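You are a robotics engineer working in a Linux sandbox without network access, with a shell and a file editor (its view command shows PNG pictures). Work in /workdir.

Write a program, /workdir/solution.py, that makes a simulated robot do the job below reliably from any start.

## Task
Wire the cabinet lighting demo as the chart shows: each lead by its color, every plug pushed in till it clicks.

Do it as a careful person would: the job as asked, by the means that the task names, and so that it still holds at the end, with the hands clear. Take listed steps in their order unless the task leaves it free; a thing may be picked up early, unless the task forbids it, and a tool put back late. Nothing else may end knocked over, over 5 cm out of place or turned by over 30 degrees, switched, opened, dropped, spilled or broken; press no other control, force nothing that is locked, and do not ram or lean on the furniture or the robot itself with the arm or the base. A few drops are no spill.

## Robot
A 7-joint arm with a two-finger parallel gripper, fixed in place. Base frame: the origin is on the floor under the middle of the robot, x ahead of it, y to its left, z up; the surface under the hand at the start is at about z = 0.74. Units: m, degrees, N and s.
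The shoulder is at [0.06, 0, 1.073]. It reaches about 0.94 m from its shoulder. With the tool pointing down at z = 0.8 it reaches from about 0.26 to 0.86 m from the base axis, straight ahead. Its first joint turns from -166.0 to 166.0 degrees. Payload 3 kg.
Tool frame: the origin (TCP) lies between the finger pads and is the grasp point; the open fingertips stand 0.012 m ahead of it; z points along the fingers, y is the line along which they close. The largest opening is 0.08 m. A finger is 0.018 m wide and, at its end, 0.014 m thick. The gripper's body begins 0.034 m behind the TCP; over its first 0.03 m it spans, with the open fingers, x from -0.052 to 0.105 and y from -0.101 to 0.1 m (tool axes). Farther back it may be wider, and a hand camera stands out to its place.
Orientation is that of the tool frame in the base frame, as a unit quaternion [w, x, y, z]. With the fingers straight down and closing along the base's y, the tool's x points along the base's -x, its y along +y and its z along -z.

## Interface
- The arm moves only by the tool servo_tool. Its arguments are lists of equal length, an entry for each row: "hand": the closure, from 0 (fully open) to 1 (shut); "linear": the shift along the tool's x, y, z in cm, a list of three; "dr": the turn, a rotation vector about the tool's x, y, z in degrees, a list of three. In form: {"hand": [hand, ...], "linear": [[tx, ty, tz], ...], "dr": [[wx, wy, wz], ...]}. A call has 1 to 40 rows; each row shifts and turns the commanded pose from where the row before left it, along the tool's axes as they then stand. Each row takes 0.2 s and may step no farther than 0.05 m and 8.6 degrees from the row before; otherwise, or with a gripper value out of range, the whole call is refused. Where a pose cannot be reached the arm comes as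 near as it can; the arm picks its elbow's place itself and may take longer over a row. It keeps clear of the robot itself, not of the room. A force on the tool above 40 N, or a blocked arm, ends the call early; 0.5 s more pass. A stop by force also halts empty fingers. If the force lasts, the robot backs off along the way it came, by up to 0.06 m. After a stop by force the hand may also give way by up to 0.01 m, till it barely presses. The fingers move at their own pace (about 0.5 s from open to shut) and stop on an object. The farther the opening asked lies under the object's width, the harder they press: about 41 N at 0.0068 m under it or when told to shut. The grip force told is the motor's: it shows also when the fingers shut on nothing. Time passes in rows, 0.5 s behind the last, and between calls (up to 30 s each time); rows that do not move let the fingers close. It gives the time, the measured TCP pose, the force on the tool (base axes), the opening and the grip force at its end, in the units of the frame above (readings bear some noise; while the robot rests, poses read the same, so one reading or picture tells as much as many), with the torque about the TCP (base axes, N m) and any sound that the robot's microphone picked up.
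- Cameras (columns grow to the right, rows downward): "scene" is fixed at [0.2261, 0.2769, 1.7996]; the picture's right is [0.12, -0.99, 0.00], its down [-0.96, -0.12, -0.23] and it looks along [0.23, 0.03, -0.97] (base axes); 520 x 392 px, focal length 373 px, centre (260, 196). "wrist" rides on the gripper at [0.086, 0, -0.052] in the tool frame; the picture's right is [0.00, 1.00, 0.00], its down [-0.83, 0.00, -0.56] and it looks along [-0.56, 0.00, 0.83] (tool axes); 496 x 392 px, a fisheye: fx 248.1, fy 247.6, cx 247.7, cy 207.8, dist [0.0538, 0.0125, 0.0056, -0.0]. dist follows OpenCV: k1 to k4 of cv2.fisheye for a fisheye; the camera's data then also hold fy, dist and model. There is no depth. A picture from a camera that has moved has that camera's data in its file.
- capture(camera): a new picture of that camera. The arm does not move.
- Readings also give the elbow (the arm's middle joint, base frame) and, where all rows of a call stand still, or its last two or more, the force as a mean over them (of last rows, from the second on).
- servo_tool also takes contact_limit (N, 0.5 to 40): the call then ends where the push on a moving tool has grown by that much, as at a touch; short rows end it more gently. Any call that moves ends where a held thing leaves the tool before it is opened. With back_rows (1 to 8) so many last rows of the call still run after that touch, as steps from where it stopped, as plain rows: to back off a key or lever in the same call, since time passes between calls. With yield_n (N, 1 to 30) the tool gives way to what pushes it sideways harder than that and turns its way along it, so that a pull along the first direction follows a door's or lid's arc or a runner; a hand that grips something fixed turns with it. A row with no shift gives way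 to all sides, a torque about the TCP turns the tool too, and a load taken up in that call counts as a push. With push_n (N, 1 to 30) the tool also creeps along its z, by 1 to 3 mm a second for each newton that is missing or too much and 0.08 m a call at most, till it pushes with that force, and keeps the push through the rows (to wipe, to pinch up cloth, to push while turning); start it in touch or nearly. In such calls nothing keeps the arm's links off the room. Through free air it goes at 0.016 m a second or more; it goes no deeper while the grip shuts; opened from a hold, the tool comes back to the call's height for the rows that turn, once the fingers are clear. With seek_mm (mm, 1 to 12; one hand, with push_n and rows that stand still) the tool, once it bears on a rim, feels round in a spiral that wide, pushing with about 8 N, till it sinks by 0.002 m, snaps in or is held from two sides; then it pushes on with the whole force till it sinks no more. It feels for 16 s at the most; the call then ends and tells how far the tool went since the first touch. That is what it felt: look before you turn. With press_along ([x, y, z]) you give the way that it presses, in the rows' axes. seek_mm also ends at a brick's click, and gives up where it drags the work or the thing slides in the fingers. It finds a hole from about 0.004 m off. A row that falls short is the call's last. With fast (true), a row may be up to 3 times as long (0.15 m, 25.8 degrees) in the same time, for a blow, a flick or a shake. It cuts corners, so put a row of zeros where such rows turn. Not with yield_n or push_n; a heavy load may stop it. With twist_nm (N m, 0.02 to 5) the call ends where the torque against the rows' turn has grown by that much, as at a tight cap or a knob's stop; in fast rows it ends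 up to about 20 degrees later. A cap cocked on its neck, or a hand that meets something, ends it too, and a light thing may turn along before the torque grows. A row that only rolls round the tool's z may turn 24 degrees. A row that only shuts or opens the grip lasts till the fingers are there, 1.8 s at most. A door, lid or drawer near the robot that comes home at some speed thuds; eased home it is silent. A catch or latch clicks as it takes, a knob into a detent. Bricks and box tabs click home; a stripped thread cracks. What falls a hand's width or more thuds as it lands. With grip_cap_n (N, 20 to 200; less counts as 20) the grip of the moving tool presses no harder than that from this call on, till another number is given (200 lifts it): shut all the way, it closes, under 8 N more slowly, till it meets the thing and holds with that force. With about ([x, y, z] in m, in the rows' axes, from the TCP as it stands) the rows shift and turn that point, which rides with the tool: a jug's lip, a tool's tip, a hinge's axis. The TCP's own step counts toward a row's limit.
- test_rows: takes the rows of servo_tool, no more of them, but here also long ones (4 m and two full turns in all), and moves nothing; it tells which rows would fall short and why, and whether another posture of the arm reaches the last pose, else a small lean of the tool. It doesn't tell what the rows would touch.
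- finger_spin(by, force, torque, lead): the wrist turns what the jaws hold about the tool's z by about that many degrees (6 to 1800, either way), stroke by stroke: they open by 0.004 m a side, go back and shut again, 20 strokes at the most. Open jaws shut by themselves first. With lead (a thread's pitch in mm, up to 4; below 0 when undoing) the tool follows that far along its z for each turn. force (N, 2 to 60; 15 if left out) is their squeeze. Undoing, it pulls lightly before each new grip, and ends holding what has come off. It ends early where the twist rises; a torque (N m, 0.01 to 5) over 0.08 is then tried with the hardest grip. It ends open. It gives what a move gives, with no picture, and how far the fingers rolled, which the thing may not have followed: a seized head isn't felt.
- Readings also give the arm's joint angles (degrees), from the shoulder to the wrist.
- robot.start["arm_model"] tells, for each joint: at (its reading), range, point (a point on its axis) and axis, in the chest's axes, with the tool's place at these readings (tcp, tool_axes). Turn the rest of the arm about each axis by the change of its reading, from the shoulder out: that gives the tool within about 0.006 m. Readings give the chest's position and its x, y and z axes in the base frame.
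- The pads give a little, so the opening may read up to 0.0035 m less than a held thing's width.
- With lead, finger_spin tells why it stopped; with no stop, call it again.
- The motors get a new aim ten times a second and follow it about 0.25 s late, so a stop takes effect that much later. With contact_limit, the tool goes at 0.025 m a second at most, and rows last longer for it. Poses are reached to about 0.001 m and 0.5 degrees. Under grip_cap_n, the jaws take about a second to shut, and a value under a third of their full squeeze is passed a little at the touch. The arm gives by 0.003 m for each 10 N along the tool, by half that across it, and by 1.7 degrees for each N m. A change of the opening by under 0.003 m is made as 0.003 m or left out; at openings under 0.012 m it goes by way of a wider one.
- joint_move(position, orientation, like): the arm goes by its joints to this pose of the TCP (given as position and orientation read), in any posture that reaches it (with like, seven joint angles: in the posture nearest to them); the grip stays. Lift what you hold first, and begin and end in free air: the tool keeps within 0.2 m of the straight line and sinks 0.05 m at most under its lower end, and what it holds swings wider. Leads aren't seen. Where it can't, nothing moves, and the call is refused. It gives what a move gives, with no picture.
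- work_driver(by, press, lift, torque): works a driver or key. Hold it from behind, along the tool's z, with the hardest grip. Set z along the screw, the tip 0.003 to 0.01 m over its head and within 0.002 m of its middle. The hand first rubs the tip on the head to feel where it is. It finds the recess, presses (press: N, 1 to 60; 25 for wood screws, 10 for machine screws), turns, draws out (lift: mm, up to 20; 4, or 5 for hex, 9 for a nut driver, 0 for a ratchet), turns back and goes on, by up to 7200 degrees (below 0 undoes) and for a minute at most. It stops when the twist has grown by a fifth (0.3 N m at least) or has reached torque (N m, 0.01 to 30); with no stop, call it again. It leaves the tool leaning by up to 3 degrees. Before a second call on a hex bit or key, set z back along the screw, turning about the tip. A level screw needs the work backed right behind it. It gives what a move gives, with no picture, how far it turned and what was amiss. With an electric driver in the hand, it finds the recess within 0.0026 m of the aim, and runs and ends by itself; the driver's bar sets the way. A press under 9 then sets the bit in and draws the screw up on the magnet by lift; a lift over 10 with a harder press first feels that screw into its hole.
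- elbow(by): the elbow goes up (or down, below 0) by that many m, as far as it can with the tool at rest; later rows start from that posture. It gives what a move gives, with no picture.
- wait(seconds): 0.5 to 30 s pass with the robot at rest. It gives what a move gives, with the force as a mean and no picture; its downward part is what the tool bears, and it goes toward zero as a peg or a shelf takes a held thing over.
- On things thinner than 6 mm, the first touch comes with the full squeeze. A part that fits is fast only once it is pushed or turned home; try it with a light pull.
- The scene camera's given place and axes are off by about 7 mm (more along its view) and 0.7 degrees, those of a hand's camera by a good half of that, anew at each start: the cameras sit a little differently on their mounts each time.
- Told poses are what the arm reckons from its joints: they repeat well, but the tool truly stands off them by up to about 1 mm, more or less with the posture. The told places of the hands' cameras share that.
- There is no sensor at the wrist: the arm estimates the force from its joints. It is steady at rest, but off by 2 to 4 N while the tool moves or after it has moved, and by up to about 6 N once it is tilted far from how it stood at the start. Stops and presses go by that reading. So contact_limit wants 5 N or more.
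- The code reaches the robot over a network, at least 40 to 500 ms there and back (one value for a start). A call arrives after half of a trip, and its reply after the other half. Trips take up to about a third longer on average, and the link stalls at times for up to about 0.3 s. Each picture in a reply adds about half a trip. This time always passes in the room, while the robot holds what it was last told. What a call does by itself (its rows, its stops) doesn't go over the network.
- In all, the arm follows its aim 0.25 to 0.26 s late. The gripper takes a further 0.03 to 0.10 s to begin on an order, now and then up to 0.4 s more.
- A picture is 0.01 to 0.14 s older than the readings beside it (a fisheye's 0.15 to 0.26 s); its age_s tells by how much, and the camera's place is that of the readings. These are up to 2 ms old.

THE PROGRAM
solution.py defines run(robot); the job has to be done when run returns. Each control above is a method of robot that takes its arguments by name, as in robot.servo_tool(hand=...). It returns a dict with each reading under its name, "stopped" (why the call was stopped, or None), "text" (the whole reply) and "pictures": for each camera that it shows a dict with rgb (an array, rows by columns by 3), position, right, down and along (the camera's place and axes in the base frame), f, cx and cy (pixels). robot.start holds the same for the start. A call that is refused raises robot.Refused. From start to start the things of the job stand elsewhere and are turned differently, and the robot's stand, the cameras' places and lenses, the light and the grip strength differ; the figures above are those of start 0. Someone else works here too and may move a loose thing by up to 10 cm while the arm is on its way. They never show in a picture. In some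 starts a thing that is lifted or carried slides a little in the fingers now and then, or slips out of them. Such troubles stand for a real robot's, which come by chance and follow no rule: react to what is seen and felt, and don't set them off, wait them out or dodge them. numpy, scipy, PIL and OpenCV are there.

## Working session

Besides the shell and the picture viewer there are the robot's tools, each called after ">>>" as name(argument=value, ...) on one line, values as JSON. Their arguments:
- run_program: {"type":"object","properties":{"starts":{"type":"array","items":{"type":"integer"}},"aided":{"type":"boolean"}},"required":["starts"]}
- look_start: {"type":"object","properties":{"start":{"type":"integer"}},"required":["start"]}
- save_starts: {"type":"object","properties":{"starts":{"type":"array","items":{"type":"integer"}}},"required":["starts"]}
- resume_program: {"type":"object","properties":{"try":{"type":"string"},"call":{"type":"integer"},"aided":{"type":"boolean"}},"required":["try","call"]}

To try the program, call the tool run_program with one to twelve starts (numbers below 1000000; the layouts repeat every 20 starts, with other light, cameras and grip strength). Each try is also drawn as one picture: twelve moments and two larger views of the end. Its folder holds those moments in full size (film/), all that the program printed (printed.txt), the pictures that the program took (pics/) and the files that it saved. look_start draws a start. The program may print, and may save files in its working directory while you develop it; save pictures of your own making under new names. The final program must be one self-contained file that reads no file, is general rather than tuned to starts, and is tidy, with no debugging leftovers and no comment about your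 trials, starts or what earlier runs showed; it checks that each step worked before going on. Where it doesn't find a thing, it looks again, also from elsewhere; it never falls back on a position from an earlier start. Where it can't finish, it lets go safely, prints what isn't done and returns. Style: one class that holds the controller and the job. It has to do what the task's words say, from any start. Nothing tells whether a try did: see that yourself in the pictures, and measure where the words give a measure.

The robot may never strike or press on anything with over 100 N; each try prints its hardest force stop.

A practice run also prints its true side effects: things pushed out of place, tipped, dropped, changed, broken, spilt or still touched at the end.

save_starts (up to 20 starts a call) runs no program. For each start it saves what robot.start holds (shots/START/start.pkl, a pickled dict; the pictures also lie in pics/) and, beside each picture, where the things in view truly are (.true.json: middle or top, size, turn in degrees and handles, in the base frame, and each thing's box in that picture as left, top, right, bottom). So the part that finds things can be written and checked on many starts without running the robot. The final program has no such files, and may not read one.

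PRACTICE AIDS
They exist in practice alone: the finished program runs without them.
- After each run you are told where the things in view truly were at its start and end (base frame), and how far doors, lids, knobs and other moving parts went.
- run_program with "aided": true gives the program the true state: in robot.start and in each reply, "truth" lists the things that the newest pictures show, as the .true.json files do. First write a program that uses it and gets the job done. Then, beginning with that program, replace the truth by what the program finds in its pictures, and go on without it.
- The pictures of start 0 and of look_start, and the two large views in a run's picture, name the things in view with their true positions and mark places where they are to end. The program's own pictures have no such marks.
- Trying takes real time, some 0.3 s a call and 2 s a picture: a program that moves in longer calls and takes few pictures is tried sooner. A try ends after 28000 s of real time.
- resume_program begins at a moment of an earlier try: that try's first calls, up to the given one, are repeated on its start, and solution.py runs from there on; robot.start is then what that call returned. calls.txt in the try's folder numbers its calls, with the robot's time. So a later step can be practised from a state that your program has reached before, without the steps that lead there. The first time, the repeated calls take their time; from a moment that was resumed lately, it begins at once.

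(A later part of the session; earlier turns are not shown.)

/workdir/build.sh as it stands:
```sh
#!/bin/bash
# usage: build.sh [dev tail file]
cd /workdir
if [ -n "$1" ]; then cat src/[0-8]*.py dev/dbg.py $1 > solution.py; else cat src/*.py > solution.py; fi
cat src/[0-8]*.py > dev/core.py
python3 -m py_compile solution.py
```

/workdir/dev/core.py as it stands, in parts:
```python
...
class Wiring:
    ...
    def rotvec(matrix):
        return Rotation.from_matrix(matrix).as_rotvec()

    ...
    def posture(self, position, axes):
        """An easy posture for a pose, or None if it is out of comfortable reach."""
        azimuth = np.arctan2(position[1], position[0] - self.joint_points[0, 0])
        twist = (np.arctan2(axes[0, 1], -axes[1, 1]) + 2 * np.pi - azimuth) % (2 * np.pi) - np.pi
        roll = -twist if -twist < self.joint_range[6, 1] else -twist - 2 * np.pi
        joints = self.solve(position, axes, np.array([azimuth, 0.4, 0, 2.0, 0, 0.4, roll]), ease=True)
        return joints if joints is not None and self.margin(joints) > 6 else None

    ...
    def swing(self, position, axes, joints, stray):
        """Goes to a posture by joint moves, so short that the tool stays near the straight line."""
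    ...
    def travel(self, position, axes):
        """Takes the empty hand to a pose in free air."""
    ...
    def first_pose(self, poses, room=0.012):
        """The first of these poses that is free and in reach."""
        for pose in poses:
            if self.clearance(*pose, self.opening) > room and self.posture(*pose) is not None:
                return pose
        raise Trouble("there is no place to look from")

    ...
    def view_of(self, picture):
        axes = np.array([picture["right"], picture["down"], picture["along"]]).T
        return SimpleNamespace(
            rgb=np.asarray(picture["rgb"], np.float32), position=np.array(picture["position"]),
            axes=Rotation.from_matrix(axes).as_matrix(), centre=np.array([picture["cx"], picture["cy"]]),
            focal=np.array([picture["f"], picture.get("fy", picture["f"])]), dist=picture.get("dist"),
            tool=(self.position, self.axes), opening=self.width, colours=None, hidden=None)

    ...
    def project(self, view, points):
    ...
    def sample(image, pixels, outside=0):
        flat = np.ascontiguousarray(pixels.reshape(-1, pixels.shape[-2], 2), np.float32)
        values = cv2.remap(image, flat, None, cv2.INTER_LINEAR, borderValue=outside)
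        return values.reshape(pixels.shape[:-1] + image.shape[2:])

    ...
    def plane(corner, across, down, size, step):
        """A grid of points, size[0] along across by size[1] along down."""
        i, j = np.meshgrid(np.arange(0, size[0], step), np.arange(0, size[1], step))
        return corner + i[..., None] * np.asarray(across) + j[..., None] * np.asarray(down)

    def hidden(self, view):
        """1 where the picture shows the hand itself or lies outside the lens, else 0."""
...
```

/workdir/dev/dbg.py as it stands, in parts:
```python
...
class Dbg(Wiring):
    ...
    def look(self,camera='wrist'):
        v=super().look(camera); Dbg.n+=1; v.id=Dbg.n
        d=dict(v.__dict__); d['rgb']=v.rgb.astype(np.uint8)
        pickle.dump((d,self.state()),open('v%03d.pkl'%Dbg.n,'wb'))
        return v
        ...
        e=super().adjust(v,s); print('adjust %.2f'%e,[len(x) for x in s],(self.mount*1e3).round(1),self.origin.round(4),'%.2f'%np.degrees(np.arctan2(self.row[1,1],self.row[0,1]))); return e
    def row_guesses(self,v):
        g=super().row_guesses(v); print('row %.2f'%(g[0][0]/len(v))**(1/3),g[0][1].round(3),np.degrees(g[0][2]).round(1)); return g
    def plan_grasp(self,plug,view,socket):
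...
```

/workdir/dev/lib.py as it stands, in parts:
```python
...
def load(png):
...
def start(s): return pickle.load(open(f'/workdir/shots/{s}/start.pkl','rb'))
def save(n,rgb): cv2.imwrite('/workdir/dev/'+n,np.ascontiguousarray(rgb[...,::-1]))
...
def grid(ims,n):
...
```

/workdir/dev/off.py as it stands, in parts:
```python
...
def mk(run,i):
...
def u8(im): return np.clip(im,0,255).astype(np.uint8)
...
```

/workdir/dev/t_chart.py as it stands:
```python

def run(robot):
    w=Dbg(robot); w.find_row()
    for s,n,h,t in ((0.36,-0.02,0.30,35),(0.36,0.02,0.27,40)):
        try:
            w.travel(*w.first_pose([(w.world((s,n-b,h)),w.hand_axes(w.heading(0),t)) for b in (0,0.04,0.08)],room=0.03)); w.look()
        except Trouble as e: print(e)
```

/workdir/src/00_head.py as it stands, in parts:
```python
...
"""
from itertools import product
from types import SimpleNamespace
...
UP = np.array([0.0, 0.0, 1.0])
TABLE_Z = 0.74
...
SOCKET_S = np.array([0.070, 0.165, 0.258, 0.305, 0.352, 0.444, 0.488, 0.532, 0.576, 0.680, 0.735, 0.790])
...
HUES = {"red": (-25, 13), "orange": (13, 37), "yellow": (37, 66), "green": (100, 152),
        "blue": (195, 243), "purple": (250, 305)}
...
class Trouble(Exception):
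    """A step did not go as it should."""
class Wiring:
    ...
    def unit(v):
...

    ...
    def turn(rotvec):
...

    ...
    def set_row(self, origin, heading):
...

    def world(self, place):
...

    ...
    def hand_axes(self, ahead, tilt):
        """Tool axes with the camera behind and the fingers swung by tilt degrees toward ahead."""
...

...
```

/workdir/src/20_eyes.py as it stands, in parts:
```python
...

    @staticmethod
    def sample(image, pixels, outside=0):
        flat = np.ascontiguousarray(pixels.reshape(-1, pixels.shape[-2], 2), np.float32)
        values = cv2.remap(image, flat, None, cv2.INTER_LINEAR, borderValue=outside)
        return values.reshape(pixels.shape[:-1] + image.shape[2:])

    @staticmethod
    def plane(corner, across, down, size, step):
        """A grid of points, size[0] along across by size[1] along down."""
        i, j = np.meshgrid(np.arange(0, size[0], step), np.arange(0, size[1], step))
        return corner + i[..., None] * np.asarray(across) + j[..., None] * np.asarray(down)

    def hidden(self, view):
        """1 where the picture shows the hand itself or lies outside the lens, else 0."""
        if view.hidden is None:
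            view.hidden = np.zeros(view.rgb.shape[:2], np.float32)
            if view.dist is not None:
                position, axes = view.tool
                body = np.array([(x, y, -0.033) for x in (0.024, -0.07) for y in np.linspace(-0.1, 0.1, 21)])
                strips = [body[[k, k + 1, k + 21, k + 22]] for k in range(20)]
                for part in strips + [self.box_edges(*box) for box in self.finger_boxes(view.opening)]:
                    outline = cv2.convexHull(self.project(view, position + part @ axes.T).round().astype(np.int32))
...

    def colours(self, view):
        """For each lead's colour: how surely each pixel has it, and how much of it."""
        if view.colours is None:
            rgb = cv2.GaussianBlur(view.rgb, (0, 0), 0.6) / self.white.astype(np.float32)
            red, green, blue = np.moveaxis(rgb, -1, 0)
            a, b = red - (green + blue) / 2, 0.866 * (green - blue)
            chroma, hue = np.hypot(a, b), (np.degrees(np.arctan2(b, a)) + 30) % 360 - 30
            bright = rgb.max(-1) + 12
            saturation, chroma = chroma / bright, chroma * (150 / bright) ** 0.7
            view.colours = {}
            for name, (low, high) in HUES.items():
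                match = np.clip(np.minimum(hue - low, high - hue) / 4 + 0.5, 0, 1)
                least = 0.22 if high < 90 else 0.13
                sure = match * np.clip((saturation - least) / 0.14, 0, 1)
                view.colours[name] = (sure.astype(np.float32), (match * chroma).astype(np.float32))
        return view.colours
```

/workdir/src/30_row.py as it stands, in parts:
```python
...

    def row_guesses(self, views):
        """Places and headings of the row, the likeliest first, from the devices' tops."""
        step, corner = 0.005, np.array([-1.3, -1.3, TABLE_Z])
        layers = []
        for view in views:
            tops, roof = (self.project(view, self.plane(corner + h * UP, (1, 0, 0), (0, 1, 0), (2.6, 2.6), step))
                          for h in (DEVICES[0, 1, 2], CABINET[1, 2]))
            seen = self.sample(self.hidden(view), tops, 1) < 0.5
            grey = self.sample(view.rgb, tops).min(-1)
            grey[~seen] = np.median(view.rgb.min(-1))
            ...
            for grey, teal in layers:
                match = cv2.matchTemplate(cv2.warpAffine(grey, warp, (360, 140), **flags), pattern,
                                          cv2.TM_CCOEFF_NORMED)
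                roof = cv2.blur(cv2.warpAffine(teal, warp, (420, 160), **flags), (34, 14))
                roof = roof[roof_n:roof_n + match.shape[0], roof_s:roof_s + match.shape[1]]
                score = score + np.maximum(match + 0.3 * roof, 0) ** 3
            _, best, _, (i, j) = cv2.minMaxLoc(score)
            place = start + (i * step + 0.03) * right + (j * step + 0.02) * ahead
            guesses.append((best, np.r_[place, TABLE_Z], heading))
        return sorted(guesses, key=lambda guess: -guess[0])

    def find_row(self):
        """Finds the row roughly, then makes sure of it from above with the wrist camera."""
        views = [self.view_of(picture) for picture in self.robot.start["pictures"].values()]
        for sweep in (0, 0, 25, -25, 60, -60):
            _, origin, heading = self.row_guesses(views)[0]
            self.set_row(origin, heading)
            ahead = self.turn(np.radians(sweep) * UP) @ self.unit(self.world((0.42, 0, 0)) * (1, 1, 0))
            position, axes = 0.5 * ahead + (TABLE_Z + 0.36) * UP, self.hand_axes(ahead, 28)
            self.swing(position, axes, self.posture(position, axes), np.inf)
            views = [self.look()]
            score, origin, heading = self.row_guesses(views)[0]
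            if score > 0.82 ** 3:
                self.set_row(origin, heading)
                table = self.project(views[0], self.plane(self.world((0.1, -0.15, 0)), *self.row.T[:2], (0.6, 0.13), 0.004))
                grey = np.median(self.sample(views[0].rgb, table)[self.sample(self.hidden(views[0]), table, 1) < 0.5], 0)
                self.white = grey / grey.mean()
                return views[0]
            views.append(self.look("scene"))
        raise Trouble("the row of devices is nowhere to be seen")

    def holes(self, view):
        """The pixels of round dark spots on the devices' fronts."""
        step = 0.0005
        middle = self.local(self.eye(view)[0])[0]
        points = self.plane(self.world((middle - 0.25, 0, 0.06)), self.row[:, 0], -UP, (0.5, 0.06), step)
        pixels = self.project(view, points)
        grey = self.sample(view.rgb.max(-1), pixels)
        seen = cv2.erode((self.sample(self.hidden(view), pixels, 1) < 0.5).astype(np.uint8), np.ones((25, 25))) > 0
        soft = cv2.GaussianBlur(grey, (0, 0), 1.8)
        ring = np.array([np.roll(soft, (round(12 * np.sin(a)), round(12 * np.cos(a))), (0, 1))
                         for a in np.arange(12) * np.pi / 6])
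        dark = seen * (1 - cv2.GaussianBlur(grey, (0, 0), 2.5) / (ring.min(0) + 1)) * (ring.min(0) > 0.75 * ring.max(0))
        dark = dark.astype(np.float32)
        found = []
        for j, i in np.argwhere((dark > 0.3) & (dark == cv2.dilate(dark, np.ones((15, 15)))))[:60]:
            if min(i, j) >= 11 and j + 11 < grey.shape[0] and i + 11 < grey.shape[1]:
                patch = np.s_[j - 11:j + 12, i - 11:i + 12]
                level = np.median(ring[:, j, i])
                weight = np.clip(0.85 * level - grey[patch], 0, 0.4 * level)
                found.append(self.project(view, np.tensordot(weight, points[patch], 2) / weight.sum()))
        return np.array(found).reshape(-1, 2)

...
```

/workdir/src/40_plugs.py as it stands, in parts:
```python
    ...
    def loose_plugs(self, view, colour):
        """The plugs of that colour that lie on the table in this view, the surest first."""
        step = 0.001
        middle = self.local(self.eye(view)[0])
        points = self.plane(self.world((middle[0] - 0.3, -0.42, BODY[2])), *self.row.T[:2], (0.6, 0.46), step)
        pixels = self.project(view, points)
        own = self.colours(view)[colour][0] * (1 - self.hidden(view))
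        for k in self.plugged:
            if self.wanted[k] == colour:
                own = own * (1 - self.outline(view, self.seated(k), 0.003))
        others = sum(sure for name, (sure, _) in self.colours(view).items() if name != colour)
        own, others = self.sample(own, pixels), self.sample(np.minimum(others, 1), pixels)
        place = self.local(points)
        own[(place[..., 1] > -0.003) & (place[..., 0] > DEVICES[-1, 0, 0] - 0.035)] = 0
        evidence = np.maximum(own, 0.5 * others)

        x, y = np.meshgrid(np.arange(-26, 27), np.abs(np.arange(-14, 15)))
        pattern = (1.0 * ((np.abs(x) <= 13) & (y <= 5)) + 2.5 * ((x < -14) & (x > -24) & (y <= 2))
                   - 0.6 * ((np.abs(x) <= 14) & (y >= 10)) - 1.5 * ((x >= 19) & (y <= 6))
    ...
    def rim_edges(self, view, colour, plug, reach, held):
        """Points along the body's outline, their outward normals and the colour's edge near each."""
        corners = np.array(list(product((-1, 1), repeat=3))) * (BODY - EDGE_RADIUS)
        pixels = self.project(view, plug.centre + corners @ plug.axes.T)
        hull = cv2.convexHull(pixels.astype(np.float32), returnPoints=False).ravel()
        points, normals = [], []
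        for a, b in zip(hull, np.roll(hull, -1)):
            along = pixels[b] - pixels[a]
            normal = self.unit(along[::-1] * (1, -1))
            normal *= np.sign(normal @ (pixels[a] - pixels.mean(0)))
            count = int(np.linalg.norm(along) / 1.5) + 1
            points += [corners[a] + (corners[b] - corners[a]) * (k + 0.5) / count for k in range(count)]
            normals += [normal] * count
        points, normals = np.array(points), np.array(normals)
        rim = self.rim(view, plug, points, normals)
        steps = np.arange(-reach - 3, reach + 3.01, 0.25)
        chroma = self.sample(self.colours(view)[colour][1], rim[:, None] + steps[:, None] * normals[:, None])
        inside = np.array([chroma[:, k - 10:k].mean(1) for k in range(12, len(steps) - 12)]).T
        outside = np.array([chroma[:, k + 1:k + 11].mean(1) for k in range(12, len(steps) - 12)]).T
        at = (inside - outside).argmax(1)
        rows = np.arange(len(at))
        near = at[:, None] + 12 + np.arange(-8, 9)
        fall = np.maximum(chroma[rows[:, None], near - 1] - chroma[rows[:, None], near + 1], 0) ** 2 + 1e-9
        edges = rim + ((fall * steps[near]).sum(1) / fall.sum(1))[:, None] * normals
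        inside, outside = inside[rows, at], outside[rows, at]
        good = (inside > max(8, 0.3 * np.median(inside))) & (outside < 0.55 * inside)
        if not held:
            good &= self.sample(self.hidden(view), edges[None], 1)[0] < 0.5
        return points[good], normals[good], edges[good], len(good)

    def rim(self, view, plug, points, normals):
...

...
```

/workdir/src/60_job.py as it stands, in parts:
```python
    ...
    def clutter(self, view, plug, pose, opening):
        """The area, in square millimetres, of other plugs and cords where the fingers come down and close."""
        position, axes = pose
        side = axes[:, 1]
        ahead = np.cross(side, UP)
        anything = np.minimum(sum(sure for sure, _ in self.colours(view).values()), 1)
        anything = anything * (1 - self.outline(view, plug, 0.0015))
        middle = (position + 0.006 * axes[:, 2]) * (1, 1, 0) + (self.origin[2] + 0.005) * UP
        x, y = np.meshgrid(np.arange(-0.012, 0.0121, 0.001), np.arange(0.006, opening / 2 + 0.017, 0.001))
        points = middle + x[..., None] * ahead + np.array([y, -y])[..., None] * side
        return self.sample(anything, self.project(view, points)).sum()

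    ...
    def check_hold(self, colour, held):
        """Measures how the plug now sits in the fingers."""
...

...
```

View /workdir/dev/g.png

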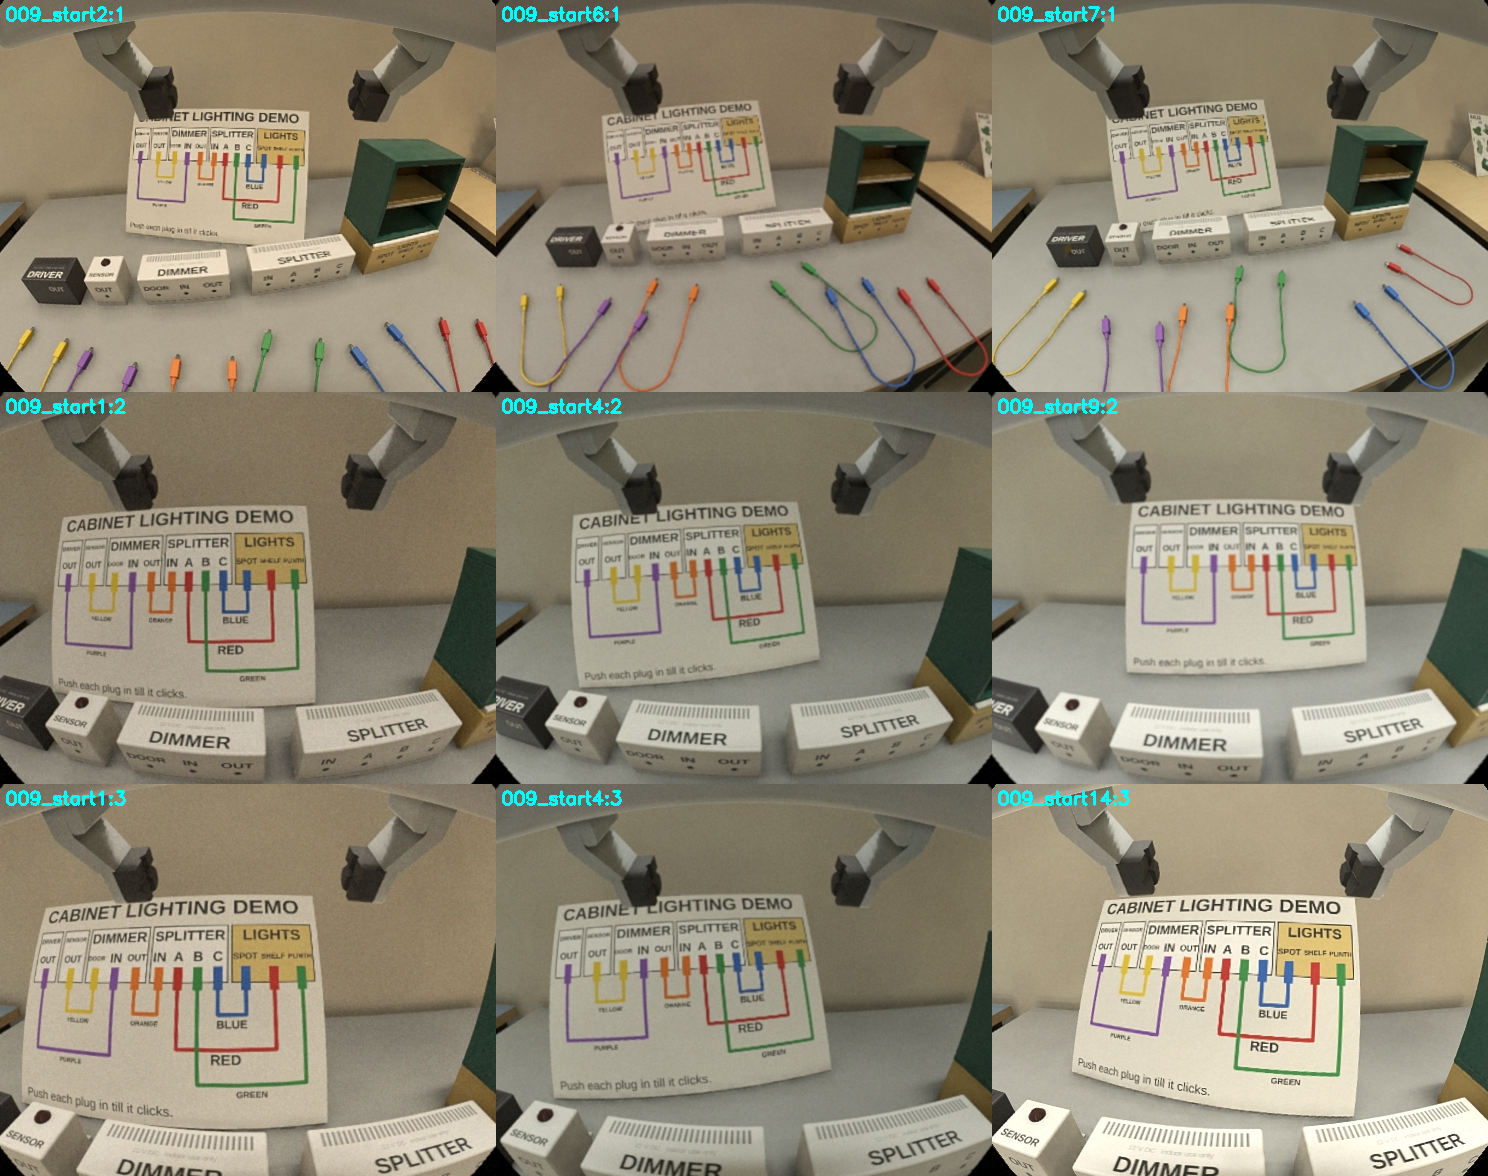

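```bash
cd /workdir && python3 - <<'E'
import re
p='src/30_row.py'; t=open(p).read()
a=t.index('    def find_row(self):'); b=t.index('    def holes(self, view):')
t=t[:a]+'''    def find_row(self):
        """Finds the row roughly, then makes sure of it from above with the wrist camera."""
        views = [self.view_of(picture) for picture in self.robot.start["pictures"].values()]
        ends = np.array([(0, 0, 0), (SOCKET_S[-1], 0, 0)])
        for sweep in (0, 0, 0, 25, 0, -25, 0, 60, 0, -60, 0):
            self.set_row(*self.row_guess(views)[1:])
            expected, middle = self.world(ends), self.world((0.42, -0.03, 0)) * (1, 1, 0)
            ahead = self.turn(np.radians(sweep) * UP) @ self.unit(middle)
            position = np.clip(np.linalg.norm(middle), 0.45, 0.7) * ahead + (TABLE_Z + 0.37) * UP
            axes = self.hand_axes(ahead, 10)
            self.swing(position, axes, self.posture(position, axes), np.inf)
            view = self.look()
            score, origin, heading = self.row_guess([view])
            self.set_row(origin, heading)
            if score > 0.72 and np.linalg.norm(self.world(ends) - expected, axis=1).max() < 0.06:
                table = self.project(view, self.plane(self.world((0.1, -0.15, 0)), *self.row.T[:2], (0.6, 0.13), 0.004))
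                grey = np.median(self.sample(view.rgb, table)[self.sample(self.hidden(view), table, 1) < 0.5], 0)
                self.white = grey / grey.mean()
                return
            views = [view, self.look("scene")]
        raise Trouble("the row of devices is nowhere to be seen")

    def chart_readings(self, view):
        """Counts the orders of colours met by level lines that cross all twelve lead ends on the chart."""
        pixels = self.project(view, self.plane(self.world((-0.2, 0.2, 0.3)), self.row[:, 0], -UP, (1.1, 0.28), 0.001))
        seen = 1 - self.hidden(view)
        strokes = np.array([cv2.morphologyEx(cv2.blur(self.sample(chroma * (sure > 0) * seen, pixels), (3, 5)),
                                             cv2.MORPH_TOPHAT, np.ones((1, 21)))
                            for sure, chroma in self.colours(view).values()])
        labels = np.where(strokes.max(0) > 22, strokes.argmax(0), -1)
        columns, names, readings = np.arange(labels.shape[1]), list(HUES), Counter()
        for slope, level in product(np.arange(-0.24, 0.25, 0.03), range(-40, 320, 2)):
            line = labels[np.clip(level + slope * (columns - 550), 0, len(labels) - 1).astype(int), columns]
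            starts = np.flatnonzero(np.diff(line, prepend=-2))
            runs = [(start + width / 2, line[start]) for start, width in zip(starts, np.diff(starts))
                    if line[start] >= 0 and width >= 3]
            for first in range(len(runs) - 11):
                places, colours = zip(*runs[first:first + 12])
                if (np.bincount(colours, minlength=6) == 2).all() and np.diff(places).max() < 3 * np.diff(places).min():
                    readings[tuple(names[k] for k in colours)] += 1
        return readings

    def read_chart(self):
        """Reads which colour goes into each socket; the chart shows them in the order of the row."""
        readings = Counter()
        for s, n, h, bearing in ((0.36, -0.02, 0.3, 0), (0.24, 0, 0.28, 0), (0.48, 0, 0.28, 10), (0.36, -0.1, 0.3, 0),
                                 (0.1, -0.02, 0.3, -10), (0.56, -0.04, 0.3, 0)):
            self.travel(*self.first_pose([(self.world((s, n - back, h)), self.hand_axes(self.heading(bearing), 35))
                                          for back in (0, 0.04, 0.08, 0.12)], room=0.03))
            readings += self.chart_readings(self.look())
            for order, votes in readings.most_common(1):
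                if votes >= 8 and votes > 0.8 * sum(readings.values()):
                    self.wanted = order
                    return
        raise Trouble("the chart can't be read")

'''+t[b:]
t=t.replace('''    def row_guesses(self, views):
        """Places and headings of the row, the likeliest first, from the devices' tops."""''','''    def row_guess(self, views):
        """How well the devices' tops match at the likeliest place of the row, that place and its heading."""''')
t=t.replace('''            guesses.append((best, np.r_[place, TABLE_Z], heading))
        return sorted(guesses, key=lambda guess: -guess[0])''','''            guesses.append((np.cbrt(best / len(views)), np.r_[place, TABLE_Z], heading))
        return max(guesses, key=lambda guess: guess[0])''')
open(p,'w').write(t)
p='src/00_head.py'; t=open(p).read()
t=t.replace('from itertools import product','from collections import Counter\nfrom itertools import product'); open(p,'w').write(t)
p='dev/dbg.py'; t=open(p).read()
t=t.replace('''    def row_guesses(self,v):
        g=super().row_guesses(v); print('row %.2f'%(g[0][0]/len(v))**(1/3),g[0][1].round(3),np.degrees(g[0][2]).round(1)); return g''','''    def row_guess(self,v):
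        g=super().row_guess(v); print('row %.2f'%g[0],g[1].round(3),np.degrees(g[2]).round(1)); return g''')
open(p,'w').write(t)
E
./build.sh dev/t_chart.py; cd dev; cat > c1.py <<'E'
from off import *
import time
for s in (1,3,4,5,7,9,11,12,14,16):
    r=f'009_start{s}'; n=len(glob.glob(f'/workdir/runs/{r}/v*.pkl'))
    for i in (n-1,n):
        w,v=mk(r,i); t=time.time(); R=w.chart_readings(v)
        print(s,i,[(''.join(c[0] for c in k),n) for k,n in R.most_common(3)],'%.1f'%(time.time()-t),w.white.round(2))
E
python3 c1.py
```

```text
1 2 [('pyypoorgbbrg', 124)] 0.2 [1.06 1.02 0.92]
1 3 [('pyypoorgbbrg', 121)] 0.2 [1.06 1.02 0.92]
3 2 [('pyypoorgbbrg', 112)] 0.2 [1.01 1.03 0.96]
3 3 [('pyypoorgbbrg', 125)] 0.2 [1.01 1.03 0.96]
4 2 [('pyypoorgbbrg', 51)] 0.2 [1.02 1.03 0.95]
4 3 [('pyypoorgbbrg', 59)] 0.2 [1.02 1.03 0.95]
5 2 [('pyypoorgbbrg', 18)] 0.2 [1.04 1.02 0.95]
5 3 [('pyypoorgbbrg', 17)] 0.2 [1.04 1.02 0.95]
7 8 [('pyypoorgbbrg', 125)] 0.2 [1.04 1.02 0.94]
7 9 [('pyypoorgbbrg', 131)] 0.2 [1.04 1.02 0.94]
9 2 [('pyypoorgbbrg', 21)] 0.2 [1.01 1.02 0.97]
9 3 [('pyypoorgbbrg', 30)] 0.2 [1.01 1.02 0.97]
11 2 [('pyypoorgbbrg', 78)] 0.2 [1.05 1.02 0.93]
11 3 [('pyypoorgbbrg', 125)] 0.2 [1.05 1.02 0.93]
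12 2 [('pyypoorgbbrg', 59)] 0.2 [1.03 1.01 0.95]
12 3 [('pyypoorgbbrg', 53)] 0.2 [1.03 1.01 0.95]
14 2 [('pyypoorgbbrg', 90)] 0.2 [1.03 1.02 0.95]
14 3 [('pyypoorgbbrg', 103)] 0.2 [1.03 1.02 0.95]
16 2 [('pyypoorgbbrg', 39)] 0.2 [1.04 1.02 0.94]
16 3 [('pyypoorgbbrg', 38)] 0.2 [1.04 1.02 0.94]
```

```bash
cd /workdir/dev; cat > c2.py <<'E'
from off import *
ims=[]
pal=np.array([(255,0,0),(255,140,0),(255,255,0),(0,200,0),(0,80,255),(170,0,255),(0,0,0)],np.uint8)
for s,i in ((5,2),(9,2),(16,2)):
    self,view=mk(f'009_start{s}',i)
    pixels = self.project(view, self.plane(self.world((0.05, 0.2, 0.25)), self.row[:, 0], -UP, (0.65, 0.2), 0.001))
    seen = 1 - self.hidden(view)
    strokes = np.array([cv2.morphologyEx(cv2.blur(self.sample(chroma * (sure > 0) * seen, pixels), (3, 5)), cv2.MORPH_TOPHAT, np.ones((1, 21))) for sure, chroma in self.colours(view).values()])
    labels = np.where(strokes.max(0) > 22, strokes.argmax(0), -1)
    ims+=[u8(self.sample(view.rgb,pixels)),pal[labels]]
save('g.png',grid(ims,2))
E
python3 c2.py
```

```text
(no output)
```

View /workdir/dev/g.png

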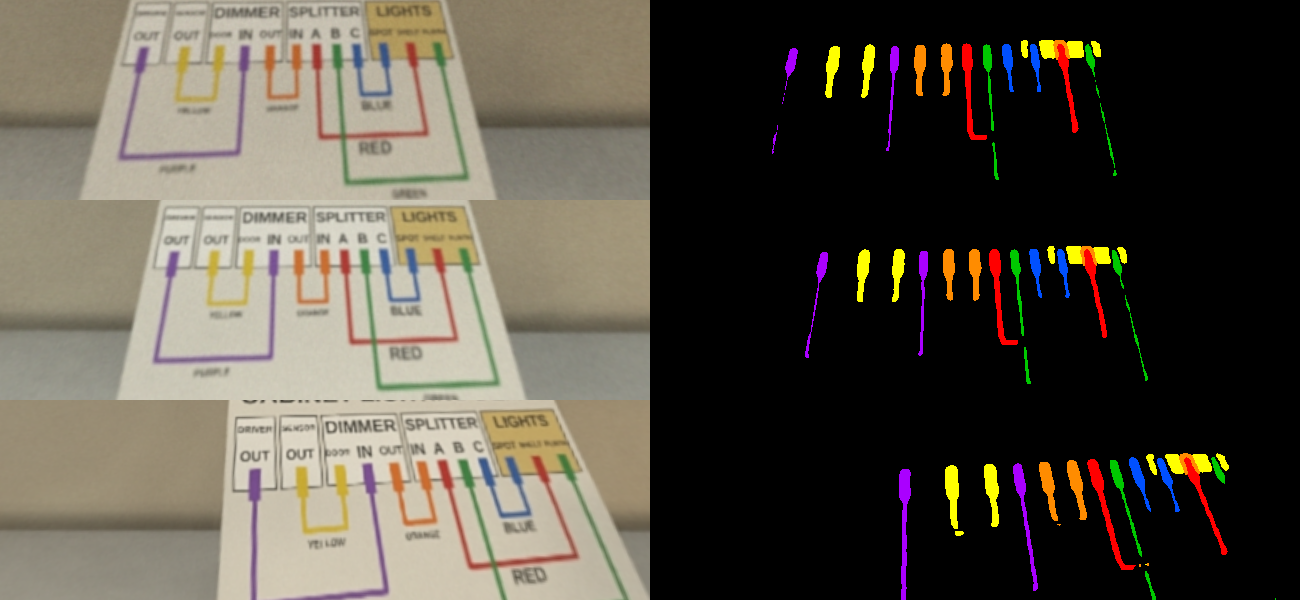

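```bash
cd /workdir && python3 - <<'E'
p='src/20_eyes.py'; t=open(p).read()
a=t.index('    def colours(self, view):')
t=t[:a]+'''    @staticmethod
    def tints(rgb):
        """For each lead's colour: how surely each pixel has it, and how much of it."""
        red, green, blue = np.moveaxis(rgb.astype(np.float32), -1, 0)
        a, b = red - (green + blue) / 2, 0.866 * (green - blue)
        chroma, hue = np.hypot(a, b), (np.degrees(np.arctan2(b, a)) + 30) % 360 - 30
        bright = np.maximum(np.maximum(red, green), blue) + 12
        maps = {}
        for name, (low, high) in HUES.items():
            match = np.clip(np.minimum(hue - low, high - hue) / 4 + 0.5, 0, 1)
            least = 0.22 if high < 90 else 0.13
            maps[name] = SimpleNamespace(sure=match * np.clip((chroma / bright - least) / 0.14, 0, 1),
                                         chroma=match * chroma, shaded=match * chroma * (150 / bright) ** 0.7)
        return maps

    def colours(self, view):
        if view.colours is None:
            view.colours = self.tints(cv2.GaussianBlur(view.rgb, (0, 0), 0.6) / self.white)
        return view.colours

'''
open(p,'w').write(t)
p='src/30_row.py'; t=open(p).read()
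a=t.index('        seen = 1 - self.hidden(view)\n        strokes'); b=t.index('        columns, names, readings')
t=t[:a]+'''        rgb = cv2.blur(self.sample(view.rgb, pixels), (3, 5))
        paper = cv2.medianBlur(rgb.astype(np.uint8), 61) + 1.0
        strokes = np.array([tint.chroma for tint in self.tints(150 * rgb / paper).values()])
        labels = np.where((strokes.max(0) > 18) & (self.sample(self.hidden(view), pixels, 1) < 0.5), strokes.argmax(0), -1)
'''+t[b:]
open(p,'w').write(t)
p='src/40_plugs.py'; t=open(p).read()
t=t.replace('self.colours(view)[colour][0]','self.colours(view)[colour].sure').replace('sum(sure for name, (sure, _) in self.colours(view).items() if name != colour)','sum(tint.sure for name, tint in self.colours(view).items() if name != colour)')
t=t.replace('''        chroma = self.sample(self.colours(view)[colour][1], rim[:, None] + steps[:, None] * normals[:, None])''','''        tint = self.colours(view)[colour]
        chroma = self.sample(tint.chroma if held else tint.shaded, rim[:, None] + steps[:, None] * normals[:, None])''')
open(p,'w').write(t)
p='src/60_job.py'; t=open(p).read()
t=t.replace('sum(sure for sure, _ in self.colours(view).values())','sum(tint.sure for tint in self.colours(view).values())')
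open(p,'w').write(t)
E
./build.sh dev/t_chart.py; cd dev; python3 c1.py | cut -c1-70; cat > h2.py <<'E'
from off import *
import sys
run=sys.argv[1]; ims=[]
for f in sorted(glob.glob(f'/workdir/runs/{run}/h*.pkl')):
    i=int(f[-7:-4]); w,v=mk(run,i); held,h,c=pickle.load(open(f,'rb'))
    w.position,w.axes=v.tool; w.look=lambda: v
    h=w.check_hold(c,held); print(i,c,((h.centre-held.centre)@held.axes*1e3).round(1),np.degrees(w.rotvec(held.axes.T@h.axes)).round(1),'fit %.2f'%h.fit)
E
python3 h2.py 008_start0
```

```text
1 2 [('pyypoorgbbrg', 102), ('yypoorgbbrgp', 51)] 0.2 [1.06 1.02 0.92]
1 3 [('pyypoorgbbrg', 95), ('yypoorgbbrgp', 54)] 0.2 [1.06 1.02 0.92]
3 2 [('pyypoorgbbrg', 88), ('yypoorgbbrgp', 18)] 0.2 [1.01 1.03 0.96]
3 3 [('pyypoorgbbrg', 85), ('yypoorgbbrgp', 13)] 0.2 [1.01 1.03 0.96]
4 2 [('pyypoorgbbrg', 74), ('yypoorgbbrgp', 69), ('pybypoorgbrg', 1)] 
4 3 [('pyypoorgbbrg', 65), ('yypoorgbbrgp', 58)] 0.2 [1.02 1.03 0.95]
5 2 [('pyypoorgbbrg', 65), ('yypoorgbbrgp', 59)] 0.2 [1.04 1.02 0.95]
5 3 [('pyypoorgbbrg', 77), ('yypoorgbbrgp', 74)] 0.2 [1.04 1.02 0.95]
7 8 [('pyypoorgbbrg', 100), ('yypoorgbbrgp', 82)] 0.2 [1.04 1.02 0.94]
7 9 [('pyypoorgbbrg', 96), ('yypoorgbbrgp', 55)] 0.2 [1.04 1.02 0.94]
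9 2 [('pyypoorgbbrg', 61), ('yypoorgbbrgp', 39)] 0.2 [1.01 1.02 0.97]
9 3 [('pyypoorgbbrg', 70), ('yypoorgbbrgp', 62)] 0.2 [1.01 1.02 0.97]
11 2 [('pyypoorgbbrg', 111), ('yypoorgbbrgp', 6)] 0.2 [1.05 1.02 0.93]
11 3 [('pyypoorgbbrg', 101), ('yypoorgbbrgp', 17)] 0.2 [1.05 1.02 0.93
12 2 [('pyypoorgbbrg', 97), ('yypoorgbbrgp', 89)] 0.2 [1.03 1.01 0.95]
12 3 [('pyypoorgbbrg', 91), ('yypoorgbbrgp', 62)] 0.2 [1.03 1.01 0.95]
14 2 [('pyypoorgbbrg', 91), ('yypoorgbbrgp', 71)] 0.2 [1.03 1.02 0.95]
14 3 [('pyypoorgbbrg', 83), ('yypoorgbbrgp', 77)] 0.2 [1.03 1.02 0.95]
16 2 [('pyypoorgbbrg', 38)] 0.2 [1.04 1.02 0.94]
16 3 [('pyypoorgbbrg', 42)] 0.2 [1.04 1.02 0.94]
15 yellow [-0.9 -0.4  0.4] [ 0.2 -0.4 -0.3] fit 0.79
19 yellow [ 2.2 -0.4 -1. ] [ 0.2 -2.7 -0.1] fit 0.71
22 orange [ 0.8 -0.6  0.2] [-0.1 -2.5  0.2] fit 0.87
25 orange [ 1.9 -0.7 -0.1] [ 0.  -2.2  0.1] fit 0.88
28 blue [ 2.9 -0.5 -0.5] [ 0.1 -1.3  0.1] fit 0.87
32 blue [ 1.5 -0.3  0.5] [ 0.1  0.7 -0.1] fit 0.76
35 purple [ 0.3 -0.4  1.5] [-0.1  1.2 -0.1] fit 0.89
38 purple [ 2.5 -0.3  0.1] [-0.  -1.7  0.1] fit 0.88
41 green [ 1.5 -0.2  0.8] [ 0.2 -1.2 -0.1] fit 0.81
44 green [-0.4 -0.3  0.3] [-0.1 -6.2  0. ] fit 0.41
47 red [-0.4 -0.2  0.7] [ 0.1 -0.  -0.2] fit 0.82
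51 red [ 1.8 -0.3  0.5] [-0.1  0.7  0.2] fit 0.83
```

```bash
cd /workdir && python3 - <<'E'
p='src/30_row.py'; t=open(p).read()
a=t.index('        rgb = cv2.blur(self.sample(view.rgb, pixels), (3, 5))'); b=t.index('        columns, names, readings')
t=t[:a]+'''        rgb = cv2.blur(self.sample(view.rgb, pixels), (3, 5))
        paper = cv2.medianBlur(rgb.astype(np.uint8), 61) + 1.0
        strokes = np.array([tint.chroma for tint in self.tints(150 * rgb / paper).values()])
        pale = (paper / self.white).min(-1)
        pale = (pale > 0.72 * np.percentile(pale, 97)) & (self.sample(self.hidden(view), pixels, 1) < 0.5)
        labels = np.where(pale & (strokes.max(0) > 18), strokes.argmax(0), -1)
'''+t[b:]
open(p,'w').write(t)
E
./build.sh dev/t_chart.py; cd dev; python3 c1.py | cut -c1-70
```

```text
1 2 [('pyypoorgbbrg', 96)] 0.3 [1.06 1.02 0.92]
1 3 [('pyypoorgbbrg', 97)] 0.2 [1.06 1.02 0.92]
3 2 [('pyypoorgbbrg', 81), ('yypoorgbbrgp', 2)] 0.2 [1.01 1.03 0.96]
3 3 [('pyypoorgbbrg', 82)] 0.2 [1.01 1.03 0.96]
4 2 [('pyypoorgbbrg', 66), ('pybypoorgbrg', 1)] 0.2 [1.02 1.03 0.95]
4 3 [('pyypoorgbbrg', 58)] 0.2 [1.02 1.03 0.95]
5 2 [('pyypoorgbbrg', 55)] 0.2 [1.04 1.02 0.95]
5 3 [('pyypoorgbbrg', 68)] 0.2 [1.04 1.02 0.95]
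7 8 [('pyypoorgbbrg', 91)] 0.2 [1.04 1.02 0.94]
7 9 [('pyypoorgbbrg', 87)] 0.2 [1.04 1.02 0.94]
9 2 [('pyypoorgbbrg', 52)] 0.2 [1.01 1.02 0.97]
9 3 [('pyypoorgbbrg', 61)] 0.2 [1.01 1.02 0.97]
11 2 [('pyypoorgbbrg', 107)] 0.2 [1.05 1.02 0.93]
11 3 [('pyypoorgbbrg', 95)] 0.2 [1.05 1.02 0.93]
12 2 [('pyypoorgbbrg', 90)] 0.2 [1.03 1.01 0.95]
12 3 [('pyypoorgbbrg', 86)] 0.2 [1.03 1.01 0.95]
14 2 [('pyypoorgbbrg', 103)] 0.2 [1.03 1.02 0.95]
14 3 [('pyypoorgbbrg', 91), ('yypoorgbbrgp', 1)] 0.2 [1.03 1.02 0.95]
16 2 [('pyypoorgbbrg', 20)] 0.2 [1.04 1.02 0.94]
16 3 [('pyypoorgbbrg', 32)] 0.2 [1.04 1.02 0.94]
```

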